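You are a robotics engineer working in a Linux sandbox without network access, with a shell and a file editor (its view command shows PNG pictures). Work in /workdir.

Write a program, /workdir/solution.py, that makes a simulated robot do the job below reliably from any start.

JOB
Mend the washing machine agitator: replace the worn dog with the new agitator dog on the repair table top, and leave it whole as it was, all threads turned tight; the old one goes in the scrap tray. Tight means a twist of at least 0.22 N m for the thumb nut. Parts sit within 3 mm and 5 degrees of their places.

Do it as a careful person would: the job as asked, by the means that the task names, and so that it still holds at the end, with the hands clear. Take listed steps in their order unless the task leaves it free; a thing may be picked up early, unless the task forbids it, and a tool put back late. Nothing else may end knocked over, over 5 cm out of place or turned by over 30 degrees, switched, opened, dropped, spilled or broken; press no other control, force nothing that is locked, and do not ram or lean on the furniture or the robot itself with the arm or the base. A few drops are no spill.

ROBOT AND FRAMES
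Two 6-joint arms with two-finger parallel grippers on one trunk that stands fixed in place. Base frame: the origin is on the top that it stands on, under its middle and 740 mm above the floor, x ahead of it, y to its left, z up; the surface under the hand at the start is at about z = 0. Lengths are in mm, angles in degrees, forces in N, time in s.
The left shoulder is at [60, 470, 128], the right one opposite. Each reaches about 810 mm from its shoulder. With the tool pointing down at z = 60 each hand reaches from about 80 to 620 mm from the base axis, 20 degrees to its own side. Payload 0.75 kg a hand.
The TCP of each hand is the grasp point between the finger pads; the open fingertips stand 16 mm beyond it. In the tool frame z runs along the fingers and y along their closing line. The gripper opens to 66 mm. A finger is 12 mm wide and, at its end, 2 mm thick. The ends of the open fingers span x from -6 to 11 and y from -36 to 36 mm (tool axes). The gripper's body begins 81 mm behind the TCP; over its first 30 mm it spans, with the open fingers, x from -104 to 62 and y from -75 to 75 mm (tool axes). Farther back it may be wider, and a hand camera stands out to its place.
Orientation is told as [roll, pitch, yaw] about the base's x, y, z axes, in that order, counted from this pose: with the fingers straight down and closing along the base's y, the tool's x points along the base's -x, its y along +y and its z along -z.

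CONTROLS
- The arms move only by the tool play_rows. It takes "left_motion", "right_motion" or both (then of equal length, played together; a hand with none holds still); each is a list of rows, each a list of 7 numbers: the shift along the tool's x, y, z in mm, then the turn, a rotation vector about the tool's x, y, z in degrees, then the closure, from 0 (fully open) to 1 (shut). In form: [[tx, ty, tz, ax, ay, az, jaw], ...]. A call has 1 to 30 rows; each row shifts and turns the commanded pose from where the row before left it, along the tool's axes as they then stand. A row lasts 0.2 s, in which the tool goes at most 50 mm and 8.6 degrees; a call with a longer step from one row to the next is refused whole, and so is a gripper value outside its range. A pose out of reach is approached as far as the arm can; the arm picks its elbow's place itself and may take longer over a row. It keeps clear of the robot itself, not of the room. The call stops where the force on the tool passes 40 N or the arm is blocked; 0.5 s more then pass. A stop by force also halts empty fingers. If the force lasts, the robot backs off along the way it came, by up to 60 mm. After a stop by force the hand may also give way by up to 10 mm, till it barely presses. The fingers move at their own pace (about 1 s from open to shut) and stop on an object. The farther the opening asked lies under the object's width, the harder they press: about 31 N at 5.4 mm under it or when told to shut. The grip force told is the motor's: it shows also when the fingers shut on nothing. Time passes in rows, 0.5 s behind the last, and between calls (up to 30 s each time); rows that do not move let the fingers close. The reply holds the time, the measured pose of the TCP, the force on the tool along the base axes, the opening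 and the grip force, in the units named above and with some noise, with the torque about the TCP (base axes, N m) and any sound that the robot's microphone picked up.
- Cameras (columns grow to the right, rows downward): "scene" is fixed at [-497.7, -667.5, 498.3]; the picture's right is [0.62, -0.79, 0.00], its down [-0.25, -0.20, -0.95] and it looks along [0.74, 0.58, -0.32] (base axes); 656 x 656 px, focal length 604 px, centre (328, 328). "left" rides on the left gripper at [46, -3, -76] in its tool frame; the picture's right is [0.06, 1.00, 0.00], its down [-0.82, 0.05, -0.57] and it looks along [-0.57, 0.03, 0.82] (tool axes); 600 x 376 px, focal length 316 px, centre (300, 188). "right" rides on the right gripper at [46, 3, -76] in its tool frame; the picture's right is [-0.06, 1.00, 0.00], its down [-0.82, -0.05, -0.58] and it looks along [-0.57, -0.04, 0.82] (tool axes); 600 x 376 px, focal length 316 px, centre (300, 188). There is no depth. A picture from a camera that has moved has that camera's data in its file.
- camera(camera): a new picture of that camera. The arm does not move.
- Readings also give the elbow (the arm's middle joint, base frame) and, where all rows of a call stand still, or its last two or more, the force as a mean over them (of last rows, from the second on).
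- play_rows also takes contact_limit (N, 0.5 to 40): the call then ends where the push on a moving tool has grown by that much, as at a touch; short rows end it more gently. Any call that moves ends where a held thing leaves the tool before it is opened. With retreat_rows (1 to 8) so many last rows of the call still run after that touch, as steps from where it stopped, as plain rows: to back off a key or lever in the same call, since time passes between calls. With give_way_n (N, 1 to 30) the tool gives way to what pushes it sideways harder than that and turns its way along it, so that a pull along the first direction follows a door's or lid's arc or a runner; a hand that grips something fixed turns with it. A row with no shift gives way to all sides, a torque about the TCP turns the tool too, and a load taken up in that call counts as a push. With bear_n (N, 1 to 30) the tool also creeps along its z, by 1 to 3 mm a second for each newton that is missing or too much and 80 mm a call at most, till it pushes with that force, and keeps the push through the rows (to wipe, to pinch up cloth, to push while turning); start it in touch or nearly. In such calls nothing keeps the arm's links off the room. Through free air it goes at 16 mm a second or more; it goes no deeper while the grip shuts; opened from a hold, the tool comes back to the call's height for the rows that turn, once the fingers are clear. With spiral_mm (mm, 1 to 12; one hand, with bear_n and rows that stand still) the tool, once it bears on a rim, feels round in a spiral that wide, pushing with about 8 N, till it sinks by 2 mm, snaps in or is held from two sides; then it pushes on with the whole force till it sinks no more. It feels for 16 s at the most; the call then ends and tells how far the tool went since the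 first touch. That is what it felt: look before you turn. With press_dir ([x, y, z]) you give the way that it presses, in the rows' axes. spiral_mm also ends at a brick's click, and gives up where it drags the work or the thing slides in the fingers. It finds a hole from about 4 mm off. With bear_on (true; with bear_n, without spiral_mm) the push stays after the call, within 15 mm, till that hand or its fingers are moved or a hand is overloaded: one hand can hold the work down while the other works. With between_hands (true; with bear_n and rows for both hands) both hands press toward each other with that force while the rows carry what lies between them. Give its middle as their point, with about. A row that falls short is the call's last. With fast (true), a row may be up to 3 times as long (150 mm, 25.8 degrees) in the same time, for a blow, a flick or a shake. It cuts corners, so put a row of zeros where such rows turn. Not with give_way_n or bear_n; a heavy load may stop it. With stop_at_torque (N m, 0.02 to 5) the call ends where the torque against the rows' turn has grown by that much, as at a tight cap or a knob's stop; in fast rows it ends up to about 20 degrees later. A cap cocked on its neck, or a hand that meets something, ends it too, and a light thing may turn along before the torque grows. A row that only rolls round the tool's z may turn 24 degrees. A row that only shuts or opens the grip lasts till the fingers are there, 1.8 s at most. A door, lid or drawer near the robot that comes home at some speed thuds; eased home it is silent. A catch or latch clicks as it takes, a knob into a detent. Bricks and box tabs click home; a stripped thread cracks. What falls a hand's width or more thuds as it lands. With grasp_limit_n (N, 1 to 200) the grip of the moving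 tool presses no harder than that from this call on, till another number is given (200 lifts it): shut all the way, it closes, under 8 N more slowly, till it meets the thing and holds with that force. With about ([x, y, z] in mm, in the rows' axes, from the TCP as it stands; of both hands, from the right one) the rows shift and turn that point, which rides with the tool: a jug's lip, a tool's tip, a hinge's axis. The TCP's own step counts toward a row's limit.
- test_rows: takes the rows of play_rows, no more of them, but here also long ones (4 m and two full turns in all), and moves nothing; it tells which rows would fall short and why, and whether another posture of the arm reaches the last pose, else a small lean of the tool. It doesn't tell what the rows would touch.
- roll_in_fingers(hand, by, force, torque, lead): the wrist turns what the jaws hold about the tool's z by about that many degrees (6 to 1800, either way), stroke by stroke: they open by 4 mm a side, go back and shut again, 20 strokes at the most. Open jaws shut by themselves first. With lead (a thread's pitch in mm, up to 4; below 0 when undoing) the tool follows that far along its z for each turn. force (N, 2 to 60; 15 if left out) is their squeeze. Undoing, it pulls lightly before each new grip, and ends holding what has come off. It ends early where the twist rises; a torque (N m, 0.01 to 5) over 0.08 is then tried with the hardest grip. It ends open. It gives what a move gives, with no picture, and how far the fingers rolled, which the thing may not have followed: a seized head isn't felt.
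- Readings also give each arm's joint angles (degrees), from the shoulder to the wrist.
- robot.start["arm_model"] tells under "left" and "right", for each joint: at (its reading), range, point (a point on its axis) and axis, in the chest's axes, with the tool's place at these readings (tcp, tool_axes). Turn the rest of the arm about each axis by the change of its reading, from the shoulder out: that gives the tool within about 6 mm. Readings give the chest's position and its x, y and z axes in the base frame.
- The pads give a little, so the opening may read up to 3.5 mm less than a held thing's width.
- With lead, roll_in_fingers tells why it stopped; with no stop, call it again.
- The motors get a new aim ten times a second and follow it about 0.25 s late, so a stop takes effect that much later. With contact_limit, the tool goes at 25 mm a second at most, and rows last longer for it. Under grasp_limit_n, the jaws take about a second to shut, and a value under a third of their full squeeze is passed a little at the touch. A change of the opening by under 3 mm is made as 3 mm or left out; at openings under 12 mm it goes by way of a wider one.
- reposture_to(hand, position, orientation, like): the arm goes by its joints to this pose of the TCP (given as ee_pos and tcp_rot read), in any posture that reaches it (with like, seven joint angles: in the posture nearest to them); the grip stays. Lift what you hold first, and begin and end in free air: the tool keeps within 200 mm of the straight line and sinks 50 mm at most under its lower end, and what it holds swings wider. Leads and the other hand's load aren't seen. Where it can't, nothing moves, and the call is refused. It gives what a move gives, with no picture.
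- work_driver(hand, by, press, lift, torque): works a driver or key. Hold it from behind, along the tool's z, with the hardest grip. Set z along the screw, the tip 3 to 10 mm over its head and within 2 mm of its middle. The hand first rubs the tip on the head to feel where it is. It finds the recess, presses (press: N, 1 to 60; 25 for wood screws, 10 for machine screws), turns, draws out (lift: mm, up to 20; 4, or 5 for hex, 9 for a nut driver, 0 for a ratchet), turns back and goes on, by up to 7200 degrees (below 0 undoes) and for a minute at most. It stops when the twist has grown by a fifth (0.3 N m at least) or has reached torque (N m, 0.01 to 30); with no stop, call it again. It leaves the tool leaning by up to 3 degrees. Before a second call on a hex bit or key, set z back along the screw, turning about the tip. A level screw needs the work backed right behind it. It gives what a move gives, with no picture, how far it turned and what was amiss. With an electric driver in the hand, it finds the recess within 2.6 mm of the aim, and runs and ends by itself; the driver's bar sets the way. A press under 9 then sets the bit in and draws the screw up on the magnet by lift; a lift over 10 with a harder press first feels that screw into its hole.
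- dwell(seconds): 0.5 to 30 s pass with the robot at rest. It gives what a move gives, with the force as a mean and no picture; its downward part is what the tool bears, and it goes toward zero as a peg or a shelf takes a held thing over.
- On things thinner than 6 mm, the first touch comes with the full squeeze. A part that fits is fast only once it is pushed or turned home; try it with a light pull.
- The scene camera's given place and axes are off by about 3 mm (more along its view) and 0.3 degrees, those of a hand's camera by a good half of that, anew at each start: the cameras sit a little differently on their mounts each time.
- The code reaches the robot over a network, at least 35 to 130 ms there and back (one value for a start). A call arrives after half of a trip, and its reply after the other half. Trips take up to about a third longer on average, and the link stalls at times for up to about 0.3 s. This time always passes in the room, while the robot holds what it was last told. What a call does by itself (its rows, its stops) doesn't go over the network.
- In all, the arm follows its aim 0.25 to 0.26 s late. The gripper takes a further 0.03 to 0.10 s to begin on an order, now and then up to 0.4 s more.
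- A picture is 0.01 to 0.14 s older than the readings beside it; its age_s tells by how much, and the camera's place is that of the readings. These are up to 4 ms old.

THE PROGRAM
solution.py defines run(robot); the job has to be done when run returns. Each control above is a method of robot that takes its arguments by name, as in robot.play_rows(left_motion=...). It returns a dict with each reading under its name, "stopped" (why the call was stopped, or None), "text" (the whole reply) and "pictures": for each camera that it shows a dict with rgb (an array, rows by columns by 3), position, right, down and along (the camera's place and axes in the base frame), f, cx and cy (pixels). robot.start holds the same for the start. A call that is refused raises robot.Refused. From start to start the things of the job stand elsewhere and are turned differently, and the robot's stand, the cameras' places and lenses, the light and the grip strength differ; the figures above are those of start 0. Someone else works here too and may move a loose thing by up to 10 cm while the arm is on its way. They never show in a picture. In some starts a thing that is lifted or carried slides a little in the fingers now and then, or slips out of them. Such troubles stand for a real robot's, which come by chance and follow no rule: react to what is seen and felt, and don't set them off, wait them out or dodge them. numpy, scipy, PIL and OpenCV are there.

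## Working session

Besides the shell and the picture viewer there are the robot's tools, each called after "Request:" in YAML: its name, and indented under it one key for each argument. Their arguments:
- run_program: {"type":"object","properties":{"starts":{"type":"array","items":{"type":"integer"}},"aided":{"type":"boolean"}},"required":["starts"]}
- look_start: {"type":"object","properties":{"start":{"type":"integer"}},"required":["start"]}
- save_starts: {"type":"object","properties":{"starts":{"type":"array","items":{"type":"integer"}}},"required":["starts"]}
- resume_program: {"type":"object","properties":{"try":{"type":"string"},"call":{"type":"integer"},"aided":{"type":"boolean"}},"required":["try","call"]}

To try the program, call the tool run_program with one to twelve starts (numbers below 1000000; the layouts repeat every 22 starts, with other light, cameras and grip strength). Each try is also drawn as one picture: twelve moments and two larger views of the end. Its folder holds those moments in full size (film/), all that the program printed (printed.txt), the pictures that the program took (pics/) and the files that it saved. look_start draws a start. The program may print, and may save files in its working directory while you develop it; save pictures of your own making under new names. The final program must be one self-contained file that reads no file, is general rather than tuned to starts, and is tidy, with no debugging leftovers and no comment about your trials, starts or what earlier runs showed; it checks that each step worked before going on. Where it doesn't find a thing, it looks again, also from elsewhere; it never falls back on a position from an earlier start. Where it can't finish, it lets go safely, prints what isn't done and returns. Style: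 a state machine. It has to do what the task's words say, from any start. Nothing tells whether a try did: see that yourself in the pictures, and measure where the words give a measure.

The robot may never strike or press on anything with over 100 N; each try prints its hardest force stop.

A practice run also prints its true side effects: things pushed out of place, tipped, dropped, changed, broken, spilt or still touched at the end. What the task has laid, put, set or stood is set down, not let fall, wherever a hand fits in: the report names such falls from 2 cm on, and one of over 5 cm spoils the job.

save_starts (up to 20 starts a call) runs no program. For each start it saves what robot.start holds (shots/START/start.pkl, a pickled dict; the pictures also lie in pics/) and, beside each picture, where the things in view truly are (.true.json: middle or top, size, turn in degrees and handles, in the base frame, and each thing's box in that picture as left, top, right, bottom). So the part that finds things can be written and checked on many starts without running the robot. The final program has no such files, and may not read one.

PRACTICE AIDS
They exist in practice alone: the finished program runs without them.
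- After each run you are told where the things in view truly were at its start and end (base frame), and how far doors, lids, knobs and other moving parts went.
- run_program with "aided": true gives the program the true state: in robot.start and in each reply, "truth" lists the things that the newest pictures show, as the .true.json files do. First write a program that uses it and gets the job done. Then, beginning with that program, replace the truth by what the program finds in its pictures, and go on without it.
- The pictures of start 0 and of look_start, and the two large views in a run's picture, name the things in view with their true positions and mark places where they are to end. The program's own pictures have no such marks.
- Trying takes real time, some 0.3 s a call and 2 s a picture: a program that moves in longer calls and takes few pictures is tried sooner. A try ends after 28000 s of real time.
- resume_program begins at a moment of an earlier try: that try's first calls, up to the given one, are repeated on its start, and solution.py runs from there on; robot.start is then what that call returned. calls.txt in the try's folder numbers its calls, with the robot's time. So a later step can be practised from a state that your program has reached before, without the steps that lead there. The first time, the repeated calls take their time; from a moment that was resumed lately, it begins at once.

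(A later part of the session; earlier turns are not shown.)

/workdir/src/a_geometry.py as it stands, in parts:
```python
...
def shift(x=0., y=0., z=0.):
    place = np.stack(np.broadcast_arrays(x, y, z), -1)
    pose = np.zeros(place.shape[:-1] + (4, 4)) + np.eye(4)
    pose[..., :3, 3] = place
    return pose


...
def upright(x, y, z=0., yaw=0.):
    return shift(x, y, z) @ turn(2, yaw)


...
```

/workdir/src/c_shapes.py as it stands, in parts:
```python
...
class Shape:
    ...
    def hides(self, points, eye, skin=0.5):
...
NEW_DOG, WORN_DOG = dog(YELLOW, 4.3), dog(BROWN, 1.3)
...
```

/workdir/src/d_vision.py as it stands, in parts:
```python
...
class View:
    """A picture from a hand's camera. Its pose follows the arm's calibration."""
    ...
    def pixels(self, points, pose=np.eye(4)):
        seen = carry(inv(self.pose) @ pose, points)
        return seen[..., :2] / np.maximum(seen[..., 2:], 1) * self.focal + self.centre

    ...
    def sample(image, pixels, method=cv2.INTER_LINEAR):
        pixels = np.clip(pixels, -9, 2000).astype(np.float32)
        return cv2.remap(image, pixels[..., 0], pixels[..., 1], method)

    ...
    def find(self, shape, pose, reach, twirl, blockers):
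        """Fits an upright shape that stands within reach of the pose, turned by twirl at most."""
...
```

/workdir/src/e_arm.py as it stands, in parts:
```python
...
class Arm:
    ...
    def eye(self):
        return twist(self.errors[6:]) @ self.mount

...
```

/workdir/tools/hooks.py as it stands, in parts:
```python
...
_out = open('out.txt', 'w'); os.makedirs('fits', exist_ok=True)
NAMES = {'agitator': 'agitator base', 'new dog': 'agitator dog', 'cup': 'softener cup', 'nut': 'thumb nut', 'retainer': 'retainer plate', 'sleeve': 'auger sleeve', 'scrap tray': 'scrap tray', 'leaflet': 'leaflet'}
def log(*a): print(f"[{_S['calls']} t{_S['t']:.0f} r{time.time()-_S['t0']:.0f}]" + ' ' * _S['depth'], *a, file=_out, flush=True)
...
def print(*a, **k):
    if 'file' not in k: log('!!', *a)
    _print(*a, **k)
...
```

```bash
cd /workdir && cat > tmp/g.py <<'E'
import sys,cv2,numpy as np,glob
run=sys.argv[1]; cols=int(sys.argv[2]); sc=float(sys.argv[3])
ims=[]
for n in sys.argv[4:]:
    for f in sorted(glob.glob(f'/workdir/runs/{run}/fits/{n}*')): ims.append(cv2.resize(cv2.imread(f),None,fx=sc,fy=sc,interpolation=cv2.INTER_AREA))
while len(ims)%cols: ims.append(ims[0]*0)
cv2.imwrite('/workdir/tmp/m.png',np.vstack([np.hstack(ims[i:i+cols]) for i in range(0,len(ims),cols)]))
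E
python3 tmp/g.py 024_start10 2 0.65 023 024 254 255; awk '/slide_out/{f=1} f' runs/024_start10/out.txt | cut -c1-190 | grep -v " fly " | head -150
```

```text
[513 t1451 r1969] slide_out 
[513 t1451 r1969]  slide (209.7,225.6,0.0|-0.0,0.0) 5.0
[514 t1458 r1974]  grip 66.0 -> 66.0 (258.6,470.0,358.8|-0.3,0.1)
[517 t1466 r1984]  add  -> True left (209.8,225.7,0.0|-0.0,0.0) T(204,224,0|-54,0) #212 e0.82 c0.70 all[0.82, 0.82] [-0.33  0.11  0.24  1.32 -1.88  4.35  2.78  0.89 -1.66  0.04 -0.25  0.02]
[519 t1472 r1992]  add  -> True left (209.7,225.6,0.0|-0.0,0.0) T(204,224,0|-54,0) #213 e0.73 c0.66 all[0.73, 0.73] [-0.33  0.11  0.24  1.32 -1.88  4.34  2.77  0.88 -1.66  0.04 -0.25  0.02]
[522 t1483 r2005]  add  -> True left (209.6,225.6,0.0|-0.0,0.0) T(204,224,0|-54,0) #214 e0.79 c0.71 all[0.79, 0.79] [-0.34  0.11  0.25  1.32 -1.88  4.34  2.77  0.88 -1.66  0.04 -0.25  0.02]
[525 t1494 r2018]  add  -> False left (209.6,225.6,0.0|-0.0,0.0) T(204,224,0|-54,0)  
[525 t1494 r2018]  add  -> False left (209.6,225.6,0.0|-0.0,0.0) T(204,224,0|-54,0)  
[527 t1498 r2022]  add  -> False left (209.6,225.6,0.0|-0.0,0.0) T(204,224,0|-54,0)  
[527 t1498 r2022]  add  -> False left (209.6,225.6,0.0|-0.0,0.0) T(204,224,0|-54,0)  
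[529 t1502 r2027]  add  -> False left (209.6,225.6,0.0|-0.0,0.0) T(204,224,0|-54,0)  
[529 t1502 r2027]  add  -> False left (209.6,225.6,0.0|-0.0,0.0) T(204,224,0|-54,0)  
[531 t1506 r2032]  add  -> False left (209.6,225.6,0.0|-0.0,0.0) T(204,224,0|-54,0)  
[531 t1506 r2032]  add  -> False left (209.6,225.6,0.0|-0.0,0.0) T(204,224,0|-54,0)  
[531 t1506 r2032] take_off cup
[531 t1506 r2032]  approach cup 
[532 t1507 r2033]   grip 54.0 -> 54.0 (210.5,227.0,287.3|75.3,0.3)
[534 t1512 r2041]   sight  agitator (209.6,225.6,0.0|-0.0,0.0) 10.0 -> True (209.8,225.4,-0.2|0.0,0.0) T(204,224,0|-54,0) #219 e0.96 c0.43 all[0.96]
[536 t1515 r2044]   settle (209.8,225.4,259.8|-60.0,0.0) 1.5 3.0 -> [-0.23 -0.59  0.29 -0.42 -0.09 -0.12]
[541 t1519 r2049]   lower (209.8,225.4,231.8|-60.0,0.0) 7.0 -> 2.7 at (210.8,224.8,234.5|-59.9,0.2) F 2.7
[542 t1519 r2050]   sight  agitator (209.8,225.4,-0.2|0.0,0.0) 10.0 -> True (209.3,226.1,0.2|0.0,0.0) T(204,224,0|-54,0) #220 e0.90 c0.40 all[0.9]
[544 t1522 r2053]   settle (209.3,226.1,232.2|-60.0,0.0) 0.7 -> [-0.19 -0.55  0.53  0.32  0.41 -0.02]
[545 t1523 r2055]    >> heard: pop
[545 t1523 r2055]   grip 0.0 -> 28.6 (209.5,225.8,232.7|-59.9,0.5)
[545 t1523 r2055]  lift left
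[548 t1527 r2063]   behold cup change [ 0.29  0.11 -0.29 -0.2  -0.51 -0.  ] hold [ 0.    0.11 71.25] (210.3,227.3,222.1|0.2,0.4) T(204,225,222|-54,0) #221 e0.92 c0.73 all[0.92]
[548 t1527 r2063]  set_down left (440.0,525.0,0.0|60.0,0.0)
[552 t1534 r2076]   behold cup change [-0.02 -0.1   0.04  0.03  0.02  0.  ] hold [-0.02  0.01 71.29] (442.9,524.2,35.3|59.8,0.4) T(438,523,36|6,0) #222 e0.91 c0.73 all[0.91]
[559 t1541 r2087]   lower (440.6,525.2,61.3|0.0,0.5) 3.0 -> 9.0 at (441.4,525.0,70.3|-0.2,0.2) F 8.6
[559 t1541 r2087]   release left
[561 t1543 r2091]    grip 54.0 -> 53.5 (441.4,525.0,70.3|-0.2,0.2)
[563 t1544 r2094]   sight  cup (441.2,524.9,-1.0|59.8,0.0) 10.0 -> True (441.2,524.9,-1.4|59.8,0.0) T(437,524,0|6,0) #223 e0.92 c0.83 all[0.92]
[563 t1544 r2094] unscrew 
[563 t1544 r2094]  approach nut 
[564 t1546 r2095]   grip 48.0 -> 47.5 (442.7,524.5,105.4|-0.1,0.3)
[568 t1555 r2106]   sight  agitator (209.3,226.1,0.2|0.0,0.0) 10.0 -> True (209.1,225.3,-0.9|-0.0,0.0) T(204,224,0|-54,0) #224 e0.85 c0.50 all[0.85]
[570 t1558 r2110]   settle (209.1,225.3,223.1|145.0,0.0) 1.5 3.0 -> [ 0.28 -0.14  0.08  0.24 -0.08 -0.09]
[575 t1562 r2115]   lower (209.1,225.3,195.1|145.0,0.0) 7.0 -> 2.1 at (209.9,224.8,197.2|144.8,0.2) F 2.0
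[576 t1562 r2116]   sight  agitator (209.1,225.3,-0.9|-0.0,0.0) 10.0 -> True (210.3,225.3,-1.0|-0.0,0.0) T(204,224,0|-54,0) #225 e0.77 c0.31 all[0.77]
[577 t1564 r2117]   settle (210.3,225.3,195.0|145.0,0.0) 0.7 -> [-0.22 -0.03  0.95  0.24 -0.08 -0.31]
[578 t1565 r2120]   grip 0.0 -> 32.0 (210.2,225.0,195.8|144.7,0.3)
[580 t1569 r2136]  turn_nut left -302.3 4.0 -> False j6 -149 tq -0.1 F 8.5 (209.8,223.8,196.5|86.4,0.3) seat 177.0
[582 t1571 r2141]  grip 48.0 -> 48.0 (209.8,223.8,196.6|86.7,0.3)
[584 t1574 r2146]  sight  agitator (210.3,225.3,-1.0|-0.0,0.0) 10.0 -> True (209.8,224.0,-0.6|-0.0,0.0) T(204,223,0|-54,0) #226 e0.78 c0.28 all[0.78]
[584 t1574 r2146]  gauge  nut -> 0.5 seat 177.0 T(204,223,177|-112,0) #226 e0.71 c0.36 all[0.71]
[584 t1574 r2146]  settle (209.8,224.0,197.0|147.5,0.0) 0.7 -> [ 0.05 -0.26 -0.18 -0.29 -0.03  0.  ]
[585 t1576 r2149]  grip 0.0 -> 32.0 (210.3,224.1,196.9|147.1,0.2)
[587 t1580 r2166]  turn_nut left -300.0 0.0 -> False j6 -149 tq -0.09 F -4.0 (210.0,224.1,197.8|86.3,0.2) seat 178.6
[589 t1582 r2170]  grip 48.0 -> 48.0 (210.0,224.1,197.9|86.6,0.2)
[591 t1586 r2175]  sight  agitator (209.8,224.0,-0.6|-0.0,0.0) 10.0 -> True (209.3,223.9,-0.4|-0.0,0.0) T(204,223,0|-54,0) #227 e0.80 c0.29 all[0.8]
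[591 t1586 r2175]  gauge  nut -> -0.75 seat 178.6 T(204,223,178|-172,0) #227 e0.63 c0.31 all[0.63]
[596 t1593 r2182]  settle (209.3,223.9,197.4|147.2,0.0) 0.7 -> [ 1.36  0.44  0.9   0.26  0.13 -0.  ]
[597 t1594 r2185]  grip 0.0 -> 32.0 (210.5,223.9,198.4|147.2,0.3)
[599 t1598 r2202]  turn_nut left -300.0 0.0 -> False j6 -149 tq -0.09 F -1.2 (209.9,224.3,199.3|86.5,0.6) seat 178.9
[601 t1600 r2206]  grip 48.0 -> 48.0 (209.9,224.2,199.4|86.9,0.6)
[603 t1604 r2211]  sight  agitator (209.3,223.9,-0.4|-0.0,0.0) 10.0 -> True (209.9,224.1,-0.6|-0.0,0.0) T(204,223,0|-54,0) #228 e0.76 c0.27 all[0.76]
[603 t1604 r2211]  gauge  nut -> 0.5 seat 178.9 T(204,223,179|129,0) #228 e0.65 c0.27 all[0.65]
[605 t1606 r2215]  settle (209.9,224.1,198.8|147.8,0.0) 0.7 -> [ 0.    0.18  0.04  0.21  0.5  -0.2 ]
[606 t1607 r2217]  grip 0.0 -> 32.0 (209.8,224.3,198.9|147.6,0.5)
[608 t1612 r2233]  turn_nut left -299.7 0.0 -> False j6 -150 tq -0.1 F -1.7 (210.1,224.2,199.5|86.9,0.5) seat 180.4
[610 t1614 r2237]  grip 48.0 -> 48.0 (210.1,224.1,199.6|87.2,0.5)
[612 t1617 r2243]  sight  agitator (209.9,224.1,-0.6|-0.0,0.0) 10.0 -> True (209.8,224.0,-0.6|-0.0,0.0) T(204,223,0|-54,0) #229 e0.79 c0.29 all[0.79]
[612 t1617 r2243]  gauge  nut -> -0.5 seat 180.4 T(204,223,180|69,0) #229 e0.58 c0.28 all[0.58]
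[612 t1617 r2243]  settle (209.8,224.0,199.3|147.5,0.0) 0.7 -> [ 0.7   0.    0.54  0.09  0.45 -0.  ]
[613 t1618 r2245]  grip 0.0 -> 32.0 (210.4,224.1,199.8|147.5,0.6)
[615 t1623 r2259]  turn_nut left -299.9 0.0 -> False j6 -149 tq -0.13 F -3.7 (209.9,224.1,200.9|86.8,0.6) seat 181.0
[617 t1624 r2264]  grip 48.0 -> 48.0 (209.6,224.5,201.0|87.1,0.7)
[619 t1628 r2269]  sight  agitator (209.8,224.0,-0.6|-0.0,0.0) 10.0 -> True (209.9,223.9,-0.6|-0.0,0.0) T(204,223,0|-54,0) #230 e0.75 c0.33 all[0.75]
[619 t1628 r2269]  gauge  nut -> 0.25 seat 181.0 T(204,223,181|9,0) #230 e0.65 c0.29 all[0.65]
[619 t1628 r2269]  settle (209.9,223.9,200.6|147.9,0.0) 0.7 -> [ 0.18  0.1   0.7   0.03  0.59 -0.  ]
[620 t1629 r2272]  grip 0.0 -> 31.9 (210.2,224.2,201.3|147.3,0.6)
[622 t1634 r2287]  turn_nut left -300.2 0.0 -> False j6 -149 tq -0.08 F -4.0 (210.1,224.5,202.5|86.9,0.8) seat 182.2
[626 t1638 r2299]  grip 48.0 -> 47.9 (207.6,229.2,204.8|87.0,2.4)
[628 t1641 r2305]  sight  agitator (209.9,223.9,-0.6|-0.0,0.0) 10.0 -> True (207.2,228.2,-0.4|-0.0,0.0) T(201,228,0|-54,0) #231 e0.78 c0.28 all[0.78]
[628 t1641 r2305]  gauge  nut -> 0.5 seat 182.2 T(201,228,182|-50,0) #231 e0.69 c0.16 all[0.69]
[632 t1647 r2311]  settle (207.2,228.2,202.3|148.5,0.0) 0.7 -> [-0.38 -0.31  0.96 -0.19  0.24  0.18]
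[633 t1648 r2314]  grip 0.0 -> 32.0 (207.3,228.6,203.4|148.6,0.2)
[635 t1652 r2328]  turn_nut left -298.5 0.0 -> False j6 -149 tq -0.1 F -3.2 (206.9,228.1,204.4|86.5,0.2) seat 183.8
[639 t1656 r2339]  grip 48.0 -> 48.0 (203.2,233.0,204.8|86.6,1.8)
[641 t1660 r2344]  sight  agitator (207.2,228.2,-0.4|-0.0,0.0) 10.0 -> True (202.2,231.6,-0.7|-0.0,0.0) T(198,231,0|-54,0) #232 e0.81 c0.29 all[0.81]
[641 t1660 r2344]  gauge  nut -> -1.5 seat 183.8 T(198,231,183|-111,0) #232 e0.46 c0.29 all[0.46]
[643 t1662 r2348]  settle (202.2,231.6,201.6|147.5,0.0) 0.7 -> [ 0.29 -0.32  0.04  0.    0.15  0.18]
[644 t1664 r2351]  grip 0.0 -> 32.0 (202.8,232.2,201.7|147.7,0.2)
[646 t1668 r2367]  turn_nut left -298.9 0.0 -> False j6 -149 tq -0.07 F 0.8 (202.8,232.5,202.2|85.8,0.3) seat 183.3
[647 t1669 r2372]  lift left
[650 t1673 r2379]   behold nut change [ 1.16 -0.31 -2.18  0.27 -1.52  0.  ] hold [ 1.02 -0.31 17.87] (202.5,233.4,228.5|-61.4,2.3) T(196,232,228|-172,1) #233 e0.78 c0.74 all[0.78]
[650 t1673 r2379]  set_down left (515.0,600.0,0.0|-120.0,0.0)
[653 t1680 r2398]   behold nut change [ 0.41  0.03 -0.42 -0.07  0.33 -0.  ] hold [ 1.42 -0.28 17.44] (514.9,595.7,37.1|-120.4,0.7) T(511,595,37|129,2) #234 e0.76 c0.74 all[0.76]
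[660 t1686 r2411]   lower (516.5,601.0,7.4|27.5,1.2) 3.0 -> 9.8 at (517.7,600.5,17.2|27.6,1.1) F 7.1
[660 t1686 r2411]   release left
[662 t1688 r2414]    grip 48.0 -> 48.0 (518.7,599.9,18.3|27.7,1.1)
[664 t1690 r2417]   sight  nut (516.3,599.4,-0.2|-120.0,0.0) 10.0 -> True (515.7,598.9,0.7|-120.0,0.0) T(512,598,0|130,0) #235 e0.75 c0.91 all[0.75]
[664 t1690 r2417] take_off retainer
[664 t1690 r2417]  approach retainer 
[665 t1690 r2418]   grip 54.0 -> 54.0 (517.9,600.0,52.8|27.6,1.2)
[668 t1697 r2428]   sight  agitator (202.2,231.6,-0.7|-0.0,0.0) 10.0 -> True (203.1,231.4,-1.1|-0.0,0.0) T(197,231,0|-54,0) #236 e0.94 c0.55 all[0.94]
[669 t1699 r2430]   settle (203.1,231.4,206.9|-60.0,0.0) 1.5 3.0 -> [ 0.81  0.03  0.36 -0.3  -0.11  0.05]
[674 t1703 r2436]   lower (203.1,231.4,178.9|-60.0,0.0) 7.0 -> 1.3 at (204.0,229.8,180.1|-60.1,0.4) F 2.6
[675 t1703 r2437]   sight  agitator (203.1,231.4,-1.1|-0.0,0.0) 10.0 -> True (203.0,232.2,-1.0|-0.0,0.0) T(197,231,0|-54,0) #237 e0.93 c0.47 all[0.93]
[677 t1706 r2441]   settle (203.0,232.2,179.0|-60.0,0.0) 0.7 -> [-0.42 -0.36  0.73  0.37  0.13 -0.07]
[678 t1707 r2445]   grip 0.0 -> 38.8 (202.7,231.7,179.8|-60.1,0.4)
[678 t1707 r2445]  lift left
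[681 t1711 r2456]   behold retainer change [ 0.68 -0.12 -0.4   0.06 -0.65  0.  ] hold [ 0.75 -0.12 24.33] (202.6,232.9,220.6|0.1,0.2) T(197,231,221|-54,0) #238 e0.92 c0.75 all[0.92]
[681 t1711 r2456]  set_down left (240.0,400.0,0.0|120.0,0.0)
[684 t1719 r2472]   behold retainer change [-0.8  -0.2   0.05 -0.03  0.32 -0.  ] hold [-0.04 -0.32 24.38] (242.4,399.7,35.2|119.9,0.3) T(238,399,35|71,1) #239 e0.91 c0.66 all[0.91]
[690 t1725 r2483]   lower (239.8,400.2,14.4|60.0,0.3) 3.0 -> 9.2 at (241.4,399.1,23.6|59.9,0.5) F 24.2
[690 t1725 r2483]   release left
[692 t1726 r2487]    grip 54.0 -> 54.0 (242.2,397.9,23.5|60.2,0.8)
[694 t1728 r2490]   sight  retainer (241.7,398.7,-0.8|119.9,0.0) 10.0 -> True (241.5,399.0,-1.0|119.9,0.0) T(237,398,0|71,0) #240 e0.90 c0.82 all[0.9]
[694 t1728 r2490] take_off sleeve
[694 t1728 r2490]  approach sleeve 
[695 t1729 r2491]   grip 66.0 -> 66.0 (241.2,397.8,56.8|59.9,0.6)
[698 t1737 r2501]   sight  agitator (203.0,232.2,-1.0|-0.0,0.0) 10.0 -> True (203.2,231.5,-0.1|-0.0,0.0) T(197,231,0|-54,0) #241 e0.66 c0.49 all[0.66]
[700 t1741 r2505]   settle (203.2,231.5,186.9|-75.0,0.0) 1.5 3.0 -> [ 0.74 -1.05  0.77  0.27  0.   -0.33]
[705 t1745 r2510]   lower (203.2,231.5,158.9|-75.0,0.0) 7.0 -> 2.9 at (204.5,230.1,161.8|-74.9,0.4) F 2.4
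[706 t1745 r2511]   sight  agitator (203.2,231.5,-0.1|-0.0,0.0) 10.0 -> True (202.6,232.5,-0.0|-0.0,0.0) T(197,231,0|-54,0) #242 e0.72 c0.46 all[0.72]
[709 t1749 r2515]   settle (202.6,232.5,159.0|-75.0,0.0) 0.7 -> [0.42 0.54 0.69 0.43 0.1  0.25]
[710 t1751 r2518]   grip 0.0 -> 46.2 (203.0,232.9,159.7|-74.8,0.4)
[710 t1751 r2518]  lift left
[713 t1756 r2529]   behold sleeve change [-0.36 -0.14 -0.01  0.14 -0.99  0.  ] hold [-1.45 -0.14 99.67] (202.2,234.8,221.9|0.4,0.2) T(196,233,222|-54,0) #243 e0.82 c0.55 all[0.82]
[713 t1756 r2529]  set_down left (415.0,350.0,0.0|60.0,0.0)
[716 t1762 r2539]   behold sleeve change [ 0.27 -0.08 -0.11  0.04  0.22  0.  ] hold [-1.17 -0.22 99.57] (413.9,350.9,36.9|59.9,0.1) T(410,349,37|5,0) #244 e0.88 c0.56 all[0.88]
[722 t1768 r2549]   lower (415.1,349.9,89.6|-15.0,0.8) 3.0 -> 9.4 at (415.7,348.0,98.9|-15.2,0.7) F 6.8
[722 t1768 r2549]   release left
[724 t1769 r2552]    grip 66.0 -> 66.0 (415.3,348.3,99.1|-15.1,0.8)
[726 t1771 r2555]   sight  sleeve (415.6,348.1,-0.6|59.8,0.0) 10.0 -> True (415.6,348.8,-0.8|59.8,0.0) T(411,347,0|5,0) #245 e0.82 c0.59 all[0.82]
[726 t1771 r2555] scrap_dog 
[729 t1777 r2563]  grip 66.0 -> 66.0 (202.8,231.3,264.1|-65.4,0.3)
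[730 t1777 r2564]  sight  agitator (202.6,232.5,-0.0|-144.0,0.0) 6.0 -> True (202.9,231.8,-0.2|-144.6,0.0) T(197,231,0|-54,0) #246 e0.70 c0.33 all[0.7]
[730 t1777 r2564]  gauge  worn dog -> -1.25 seat 112.0 T(175,214,112|-144,0) #246 e0.81 c0.32 all[0.81]
[730 t1777 r2564]  approach worn dog 
[731 t1779 r2566]   grip 32.0 -> 32.0 (202.8,231.3,264.2|-65.3,0.3)
[733 t1783 r2572]   sight  agitator (202.9,231.8,-0.2|-144.6,0.0) 10.0 -> True (203.2,232.0,-0.5|-144.5,0.0) T(197,231,0|-54,0) #247 e0.77 c0.47 all[0.77]
[735 t1787 r2576]   settle (180.9,216.1,164.5|35.5,0.0) 1.5 3.0 -> [ 0.44 -0.92 -0.86 -0.08  0.1   0.19]
[739 t1790 r2580]   lower (180.9,216.1,136.5|35.5,0.0) 7.0 -> 2.1 at (181.8,214.4,138.6|35.4,0.4) F 2.0
[740 t1790 r2581]   sight  agitator (203.2,232.0,-0.5|-144.5,0.0) 10.0 -> True (203.0,232.0,-0.3|-144.5,0.0) T(197,231,0|-54,0) #248 e0.71 c0.23 all[0.71]
[741 t1791 r2583]   settle (180.7,216.1,136.7|35.5,0.0) 0.7 -> [ 0.39 -0.3  -0.15  0.41  0.15 -0.08]
[742 t1792 r2585]   grip 0.0 -> 17.2 (181.2,215.7,136.6|35.4,0.4)
[742 t1792 r2585]  lift left
[745 t1797 r2595]   behold worn dog change [ 0.76  0.09 -0.48  0.    0.4  -0.33] hold [ 0.98  0.09 24.47] (180.8,215.6,221.5|-144.3,0.5) T(175,214,222|-145,0) #249 e0.93 c0.33 all[0.93]
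[749 t1804 r2610]  sight  scrap tray (284.1,531.9,-5.8|89.3,0.0) 10.0 -> True (285.8,531.9,-5.0|89.3,0.0) T(279,531,0|-90,0) #250 e0.51 c0.73 all[0.51]
[749 t1804 r2610]  set_down left (285.8,531.9,-1.0|179.3,0.0)
[751 t1806 r2614]   behold worn dog change [ 0.35 -0.07  0.04 -0.07  1.13  0.18] hold [ 1.33  0.02 24.5 ] (283.8,530.0,33.8|178.9,1.3) T(280,529,34|179,1) #251 e0.97 c0.29 all[0.97]
[756 t1810 r2623]   lower (286.5,531.9,13.5|-0.9,1.5) 3.0 -> 13.9 at (287.3,531.4,27.5|-1.2,1.7) F 16.8
[756 t1810 r2623]   release left
[758 t1812 r2626]    grip 32.0 -> 32.2 (288.3,530.6,27.8|-1.4,1.9)
[760 t1814 r2630]   sight  worn dog (286.7,531.4,2.9|179.0,0.0) 10.0 -> True (290.5,531.2,1.3|-1.2,0.0) T(284,530,4|179,0) #252 e0.75 c0.37 all[0.72, 0.58, 0.75, 0.42]
[760 t1814 r2630] put_on new dog
[763 t1821 r2639]  sight  agitator (203.0,232.0,-0.3|-144.5,0.0) 10.0 -> True (203.5,231.7,-0.8|-144.0,0.0) T(197,231,0|-54,0) #253 e0.76 c0.45 all[0.76]
[763 t1821 r2639]  approach new dog 
```

View /workdir/tmp/m.png

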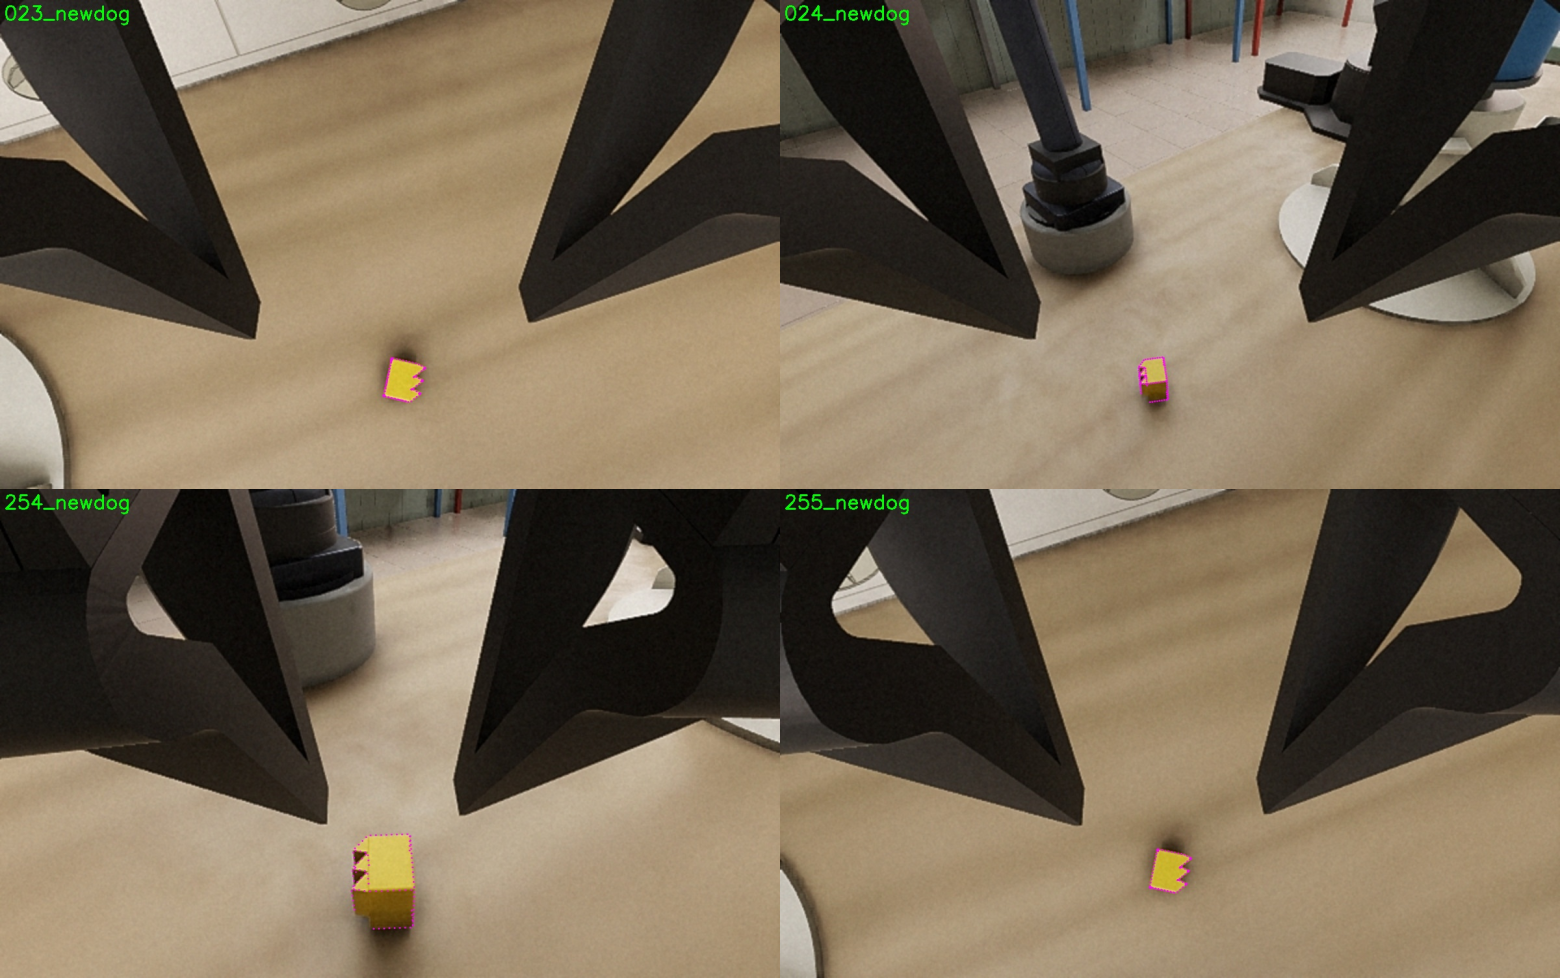

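```bash
cd /workdir && awk '/put_on new dog/{f=1} f' runs/024_start10/out.txt | cut -c1-190 | grep -v " fly " | sed -n 3,22p; cat tmp/sv.py | head -60; ls runs | tr '\n' ' '; ls shots | tr '\n' ' '
```

```text
[763 t1821 r2639]  approach new dog 
[764 t1822 r2642]   grip 32.0 -> 32.0 (257.2,-470.1,357.8|-0.2,0.4)
[767 t1831 r2654]   sight  new dog (172.1,-52.3,-0.2|-124.5,0.0) 10.0 -> False (172.1,-52.3,-0.2|-124.5,0.0) T(171,-53,0|-124,0) #254 e0.85 c-0.02 all[0.85, 0.33, 0.39, 0.49]
[767 t1831 r2654] !! While trying to set in the new dog: the new dog is not where it was.
[767 t1831 r2654] recover 
[768 t1833 r2655]  grip 44.2 -> 44.2 (257.9,467.4,357.9|-0.1,0.7)
[769 t1834 r2657]  grip 44.0 -> 44.0 (174.2,-51.1,60.7|145.9,14.9)
[770 t1835 r2658]  locate new dog
[772 t1841 r2666]   sight  new dog (172.1,-52.3,-0.2|-124.5,0.0) 18.0 -> True (172.2,-52.4,-0.4|-124.5,0.0) T(171,-53,0|-124,0) #255 e0.95 c0.21 all[0.95, 0.43, 0.62, 0.55]
[772 t1841 r2666] put_on new dog
[775 t1850 r2676]  sight  agitator (203.5,231.7,-0.8|-144.0,0.0) 10.0 -> True (203.4,231.8,-0.8|-144.0,0.0) T(197,231,0|-54,0) #256 e0.77 c0.47 all[0.77]
[775 t1850 r2676]  approach new dog 
[776 t1851 r2677]   grip 32.0 -> 32.0 (258.2,-467.5,358.2|-0.1,0.4)
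[779 t1860 r2689]   sight  new dog (172.2,-52.4,-0.4|-124.5,0.0) 10.0 -> False (172.2,-52.4,-0.4|-124.5,0.0) T(171,-53,0|-124,0) #257 e0.85 c0.06 all[0.85, 0.37, 0.54, 0.55]
[779 t1860 r2689] !! While trying to set in the new dog: the new dog is not where it was.
[779 t1860 r2689] recover 
[780 t1862 r2691]  grip 56.2 -> 56.2 (257.0,467.5,358.8|0.1,0.6)
[781 t1863 r2692]  grip 44.0 -> 44.0 (173.3,-51.6,61.2|145.8,14.9)
[782 t1864 r2694]  locate new dog
[784 t1870 r2701]   sight  new dog (172.2,-52.4,-0.4|-124.5,0.0) 18.0 -> True (172.2,-52.3,-0.3|-124.5,0.0) T(171,-53,0|-124,0) #258 e0.94 c0.22 all[0.94, 0.53, 0.51, 0.54]
exec(open('/workdir/tools/dev.py').read())
def survey(s):
    L=pickle.load(open(glob.glob(f'/workdir/runs/02[23]_start{s}/log.pkl')[0],'rb'))
    class R: start=pickle.load(open(f'/workdir/shots/{s}/start.pkl','rb'))
    arms={k:Arm(R,k) for k in ('left','right')}; views=[]; T={}
    for l in L:
        for o in l['truth'] or []:
            if 'centre' in o: T[o['name']]=upright(*o['centre'][:2],o['foot_top_z'][0],o['yaw'])
            elif o['name']=='scrap': T['tray']=upright(*o['top'][:2],0,o['yaw'])
        if l['side']=='scene': continue
        a=arms[l['side']]; a.gap=l['gap']; a.mount=l['mount']; views.append(View(a,l['pic']))
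    TABLE=lattice(np.arange(0,450,15),np.arange(-550,551,15),[0])
    for a in arms.values():
        H=np.vstack([v.sample(v.hues,v.pixels(TABLE)[None])[0][v.sample(v.clear,v.pixels(TABLE)[None])[0]>0.9] for v in views if v.arm is a])
        H=H[H[:,2]>np.median(H[:,2])-0.7]; warm=H[H[:,0]>np.percentile(H[:,0],40)]
        a.wood=np.median(warm,0).astype(np.float32); a.dbg=np.percentile(H[:,0],[5,20,40,50,70,90])
    return arms,views,T
003_start0 004_start0 005_start0 006_start0 006_start16 006_start7 006_start9 007_start21 008_start0 008_start10 008_start15 008_start7 009_start0 010_start0 011_start0 012_start0 013_start0 014_start0 015_start0 015_start18 015_start9 016_start0 017_start0 018_start0 019_start0 020_start0 021_start0 022_start0 022_start1 022_start10 022_start2 022_start3 022_start4 022_start5 022_start6 022_start7 022_start8 022_start9 023_start11 023_start12 023_start13 023_start14 023_start15 023_start16 023_start17 023_start18 023_start19 023_start20 023_start21 024_start10 024_start9 0 1 10 11 12 13 14 15 16 17 18 19 2 20 21 3 4 5 6 7 8 9 
```

```bash
cd /workdir && cat > tmp/ld.py <<'E'
exec(open('/workdir/tools/dev.py').read())
class FakeArm(Arm):
    def __init__(s, d):
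        s.side=d['side']; s.sign=1 if s.side=='left' else -1; s.shoulder=shift(60,470*s.sign,128)
        s.errors=d['errors']; s.mount=d['mount']; s.wood=d['wood']; s.gap=d['gap']; s.load=None; s.hold=d['hold']
_V={}
def views_of(run):
    if run not in _V: _V[run]=pickle.load(open(f'/workdir/runs/{run}/views.pkl','rb'))
    return _V[run]
def view_of(run,n,like=None):
    V=views_of(run); d=dict(V[n])
    if like is not None:
        o=[x for x in V[:like+1 or None] if x['side']==d['side']][-1]; d['errors']=o['errors']; d['wood']=o['wood']
    pic=dict(d['pic']); pic['rgb']=cv2.imdecode(pic['rgb'],1)
    v=View(FakeArm(d),pic); v.d=d; v.number=n
    return v
E
cat > tmp/t1.py <<'E'
exec(open('/workdir/tmp/ld.py').read())
for run,ns in (('024_start10',(23,24,254,255)),('024_start9',range(20,30))):
  for n in ns:
    v=view_of(run,n); T=v.d['truth'].get('agitator dog')
    if not T: continue
    g=upright(*T['centre'][:2],0,T['yaw'])
    f=v.find(NEW_DOG,g,18,10,[])
    if f.pose is None or f.edges<0.7: continue
    sk=NEW_DOG.skin[~NEW_DOG.hides(NEW_DOG.skin[:,:3],v.eye(f.pose))]
    px=v.pixels(sk[:,:3],f.pose)[None]; h=v.sample(v.hues,px)[0]-v.arm.wood; rgb=v.sample(v.rgb,px)[0]
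    top=sk[:,2]>21
    print(run,n,v.arm.side,'wood',v.arm.wood,'e',round(f.edges,2),'top',np.median(h[top],0),np.median(rgb[top],0),'side',np.median(h[~top],0),np.median(rgb[~top],0), np.percentile(h[:,0]-2*h[:,1],[10,30,50,70,90]))
E
python3 tmp/t1.py
```

```text
024_start10 23 right wood [0.42 0.15 4.94] e 0.93 top [ 0.93 -0.03  0.33] [210.5 187.   50.5] side [ 0.53 -0.    0.12] [186. 161.  70.] [0.33 0.43 0.6  0.74 1.04]
024_start10 24 right wood [0.42 0.15 4.94] e 0.86 top [ 0.38 -0.05  0.26] [196.  176.5  88. ] side [ 0.51  0.08 -0.36] [115.  83.  43.] [0.15 0.35 0.51 0.63 1.13]
024_start10 254 right wood [0.42 0.15 4.96] e 0.86 top [ 0.39 -0.05  0.31] [206.5 185.5  91.5] side [ 0.98  0.16 -0.46] [117.  84.  17.] [0.23 0.47 0.55 0.91 1.15]
024_start10 255 right wood [0.42 0.15 4.96] e 0.95 top [ 0.95 -0.03  0.25] [199.5 177.   46. ] side [ 0.6  -0.03  0.13] [190. 168.  66.] [0.33 0.46 0.68 0.95 1.08]
024_start9 20 right wood [0.3  0.09 4.91] e 0.75 top [ 0.63 -0.01  0.18] [175. 162.  59.] side [ 0.55  0.02 -0.07] [135. 119.  52.] [0.28 0.46 0.53 0.62 0.75]
024_start9 24 right wood [0.3  0.09 4.91] e 0.8 top [ 1.04 -0.01  0.29] [196.5 181.   45. ] side [ 0.87  0.03 -0.  ] [152.  134.   43.5] [0.4  0.59 0.85 0.95 1.15]
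```

```bash
cd /workdir && for r in 022_start0 022_start5 022_start10 023_start11 023_start21 024_start9 024_start10; do echo $r $(stat -c %y runs/$r/solution.py runs/$r/calls.txt runs/$r/film.png | cut -c12-19) $(tail -1 runs/$r/calls.txt | cut -c1-60); done; nproc; free -m; ls -la --time-style=full-iso runs/022_start0/pics | head -5;  ls -la --time-style=full-iso runs/022_start10/pics | tail -2
```

```text
022_start0 17:48:43 00:00:00 00:00:00 29 55.3 s camera
022_start5 17:48:39 00:00:00 00:00:00 29 54.4 s camera
022_start10 17:49:21 00:00:00 00:00:00 29 53.8 s camera
023_start11 17:52:28 00:00:00 00:00:00 29 54.6 s camera
023_start21 17:51:47 00:00:00 00:00:00 29 53.9 s camera
024_start9 18:39:05 00:00:00 00:00:00 125 286.2 s play_rows
024_start10 18:39:06 00:00:00 00:00:00 828 1984.0 s play_rows
2
               total        used        free      shared  buff/cache   available
Mem:            3984         356        3413          13         438        3627
Swap:              0           0           0
total 5276
drwxr-xr-x 2 agent agent   4096 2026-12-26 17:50:17.156264453 +0000 .
drwxr-xr-x 4 agent agent   4096 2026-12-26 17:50:27.570046935 +0000 ..
-rw-r--r-- 1 agent agent    193 1970-01-01 00:00:00.000000000 +0000 000_left.json
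-rw-r--r-- 1 agent agent 263427 1970-01-01 00:00:00.000000000 +0000 000_left.png
-rw-r--r-- 1 agent agent    195 1970-01-01 00:00:00.000000000 +0000 037_scene.json
-rw-r--r-- 1 agent agent 638715 1970-01-01 00:00:00.000000000 +0000 037_scene.png
```

```bash
cd /workdir && awk '/slide_out/{f=1} f' runs/024_start9/out.txt | cut -c1-180 | grep -v " fly " | head -60
```

```text
[62 t170 r201] slide_out 
[62 t170 r201]  slide (210.1,-196.4,0.0|-0.0,0.0) 5.0
[62 t170 r201]   approach cup 
[63 t176 r206]    grip 54.0 -> 54.0 (191.9,-370.1,140.3|40.0,0.3)
[65 t181 r211]    sight  agitator (200.1,-116.4,0.0|-0.0,0.0) 10.0 -> True (199.9,-116.2,-0.1|-0.0,0.0) T(197,-115,0|-95,0) #25 e0.79 c0.33 all[0.79]
[66 t183 r213]    settle (201.0,-117.3,259.8|135.0,10.0) 1.5 3.0 -> [-0.11  0.42 -0.74  0.01  0.   -0.12]
[70 t186 r216]    lower (201.0,-117.3,231.8|135.0,10.0) 7.0 -> 0.1 at (201.0,-117.6,231.9|135.2,10.0) F 1.8
[71 t186 r217]    sight  agitator (199.9,-116.2,-0.1|-0.0,0.0) 10.0 -> True (199.8,-116.9,1.1|-0.0,0.0) T(197,-115,0|-95,0) #26 e0.74 c0.32 all[0.74]
[72 t188 r218]    settle (200.9,-118.0,233.0|135.0,10.0) 0.7 -> [ 0.13  0.14  0.53  0.28 -0.29  0.15]
[73 t189 r220]     >> heard: pop
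[73 t189 r220]    grip 0.0 -> 28.1 (200.3,-118.6,233.5|135.2,10.0)
[79 t197 r241]    >> heard: snap
[79 t197 r241]   press_cup right -> -0.7 F 13.4
[79 t197 r241]   release right
[81 t199 r246]    grip 54.0 -> 54.2 (207.4,-198.9,232.8|136.7,11.1)
[83 t202 r249]   sight  agitator (208.6,-196.4,1.1|-0.0,0.0) 10.0 -> True (207.2,-194.8,-0.7|-0.0,0.0) T(205,-193,0|-94,0) #27 e0.83 c0.32 all[0.83]
[84 t203 r250]  grip 66.0 -> 66.1 (207.2,-198.3,294.8|136.5,11.1)
[86 t206 r254]  add  -> True right (207.6,-194.7,0.0|-0.0,0.0) T(205,-193,0|-94,0) #28 e0.74 c0.67 all[0.55, 0.74] [-0.8  -0.34  0.83  0.67 -0.22 -3.5   2.51 -0.46 -3.37  0.05 -0.1
[88 t212 r263]  add  -> True right (207.4,-194.6,0.0|-0.0,0.0) T(205,-193,0|-94,0) #29 e0.74 c0.74 all[0.55, 0.74] [-0.77 -0.32  0.83  0.66 -0.2  -3.5   2.58 -0.43 -3.36  0.05 -0.1
[91 t224 r276]  add  -> True right (207.4,-194.6,0.0|-0.0,0.0) T(205,-193,0|-94,0) #30 e0.74 c0.70 all[0.74, 0.74] [-0.76 -0.31  0.82  0.66 -0.19 -3.51  2.63 -0.46 -3.38  0.04 -0.1
[94 t235 r290]  add  -> False right (207.4,-194.6,0.0|-0.0,0.0) T(205,-193,0|-94,0)  
[94 t235 r290]  add  -> False right (207.4,-194.6,0.0|-0.0,0.0) T(205,-193,0|-94,0)  
[96 t239 r296]  add  -> False right (207.4,-194.6,0.0|-0.0,0.0) T(205,-193,0|-94,0)  
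[96 t239 r296]  add  -> False right (207.4,-194.6,0.0|-0.0,0.0) T(205,-193,0|-94,0)  
[98 t243 r302]  add  -> False right (207.4,-194.6,0.0|-0.0,0.0) T(205,-193,0|-94,0)  
[98 t243 r302]  add  -> False right (207.4,-194.6,0.0|-0.0,0.0) T(205,-193,0|-94,0)  
[100 t247 r308]  add  -> False right (207.4,-194.6,0.0|-0.0,0.0) T(205,-193,0|-94,0)  
[100 t247 r308]  add  -> False right (207.4,-194.6,0.0|-0.0,0.0) T(205,-193,0|-94,0)  
[100 t247 r308] take_off cup
[100 t247 r308]  approach cup 
[101 t248 r310]   grip 54.0 -> 54.0 (208.0,-194.4,286.6|-155.3,0.3)
[103 t254 r317]   sight  agitator (207.4,-194.6,0.0|-0.0,0.0) 10.0 -> True (207.0,-194.1,-0.3|-0.0,0.0) T(205,-193,0|-94,0) #35 e0.94 c0.45 all[0.94]
[104 t256 r320]   settle (207.0,-194.1,259.7|60.0,0.0) 1.5 3.0 -> [ 0.89  0.56 -0.41 -0.01 -0.09  0.  ]
[108 t259 r324]   lower (207.0,-194.1,231.7|60.0,0.0) 7.0 -> 1.0 at (206.7,-193.2,232.7|60.0,0.2) F 2.8
[109 t259 r325]   sight  agitator (207.0,-194.1,-0.3|-0.0,0.0) 10.0 -> True (206.8,-194.8,0.4|-0.0,0.0) T(205,-193,0|-94,0) #36 e0.87 c0.43 all[0.87]
[111 t262 r329]   settle (206.8,-194.8,232.4|60.0,0.0) 0.7 -> [-0.08 -0.08 -0.4  -0.17  0.02  0.05]
[112 t263 r332]   grip 0.0 -> 28.6 (206.1,-194.4,231.8|60.0,0.2)
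[112 t263 r332]  lift right
[115 t267 r347]   behold cup change [-1.33 -0.03  0.1   0.01 -1.01  0.  ] hold [-1.48 -0.03 70.5 ] (204.6,-196.9,211.6|0.3,1.1) T(203,-195,210|-93,1) #37 e0.88 c0.72 all[0.88]
[115 t267 r347]  set_down right (415.0,-100.0,0.0|-0.0,0.0)
[117 t273 r367]    >> stopped in row 10 (right hand): the force on the tool passed its limit at 45 N (the readings are from after the stop); the commanded pose is now the measured 
[117 t273 r367] !! While trying to take off the cup: the right arm was stopped: stopped in row 10 (right hand): the force on the tool passed its limit at 45 N (the readings are fro
[117 t273 r367] recover 
[117 t273 r367]  set_down right (390.0,-100.0,0.0|-0.0,0.0)
[118 t274 r372]    >> stopped in row 3 (right hand): the force on the tool passed its limit at 51 N (the readings are from after the stop); the commanded pose is now the measured o
[118 t274 r372] !! While trying to take off the cup: the right arm was stopped: stopped in row 3 (right hand): the force on the tool passed its limit at 51 N (the readings are from
[118 t274 r372] recover 
[118 t274 r372]  set_down right (390.0,-100.0,0.0|-0.0,0.0)
[119 t275 r378]    >> stopped in row 3 (right hand): the force on the tool passed its limit at 51 N (the readings are from after the stop); the commanded pose is now the measured o
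[119 t275 r378] !! While trying to take off the cup: the right arm was stopped: stopped in row 3 (right hand): the force on the tool passed its limit at 51 N (the readings are from
[119 t275 r378] recover 
[119 t275 r378]  set_down right (390.0,-100.0,0.0|-0.0,0.0)
[120 t276 r383]    >> stopped in row 3 (right hand): the force on the tool passed its limit at 56 N (the readings are from after the stop); the commanded pose is now the measured o
[120 t276 r383] !! While trying to take off the cup: the right arm was stopped: stopped in row 3 (right hand): the force on the tool passed its limit at 56 N (the readings are from
[120 t276 r383] recover 
[120 t276 r383]  set_down right (390.0,-100.0,0.0|-0.0,0.0)
[121 t278 r390]    >> stopped in row 4 (right hand): the force on the tool passed its limit at 54 N (the readings are from after the stop); the commanded pose is now the measured o
[121 t278 r390] !! While trying to take off the cup: the right arm was stopped: stopped in row 4 (right hand): the force on the tool passed its limit at 54 N (the readings are from
[121 t278 r390] recover 
[121 t278 r390]  set_down right (390.0,-100.0,0.0|-0.0,0.0)
```

```bash
cd /workdir && python3 - <<'E'
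import cv2,numpy as np
f=['024_start9/fits/036_agitator','024_start9/fits/037_heldcup','024_start10/fits/220_agitator','024_start10/fits/221_heldcup']
I=[cv2.resize(cv2.imread(f'runs/{x}.jpg'),None,fx=.6,fy=.6,interpolation=cv2.INTER_AREA) for x in f]
cv2.imwrite('tmp/m.png',np.vstack([np.hstack(I[:2]),np.hstack(I[2:])]))
E
sed -n 108,116p runs/024_start9/calls.txt | cut -c1-200; grep -h -i "pop\|snap" runs/0[12]*/out.txt runs/0[12]*/printed.txt 2>/dev/null | cut -c1-160 | head -30
```

```text
108 258.8 s play_rows
109 258.9 s camera
110 260.4 s play_rows
111 261.8 s play_rows
112 263.1 s play_rows
113 265.0 s play_rows
114 267.2 s play_rows
115 267.4 s camera
116 270.1 s play_rows
   >> ['heard: pop']
   >> ['heard: snap']
   >> ['heard: pop']
   >> ['heard: snap']
[545 t1523 r2055]    >> heard: pop
[73 t189 r220]     >> heard: pop
[79 t197 r241]    >> heard: snap
```

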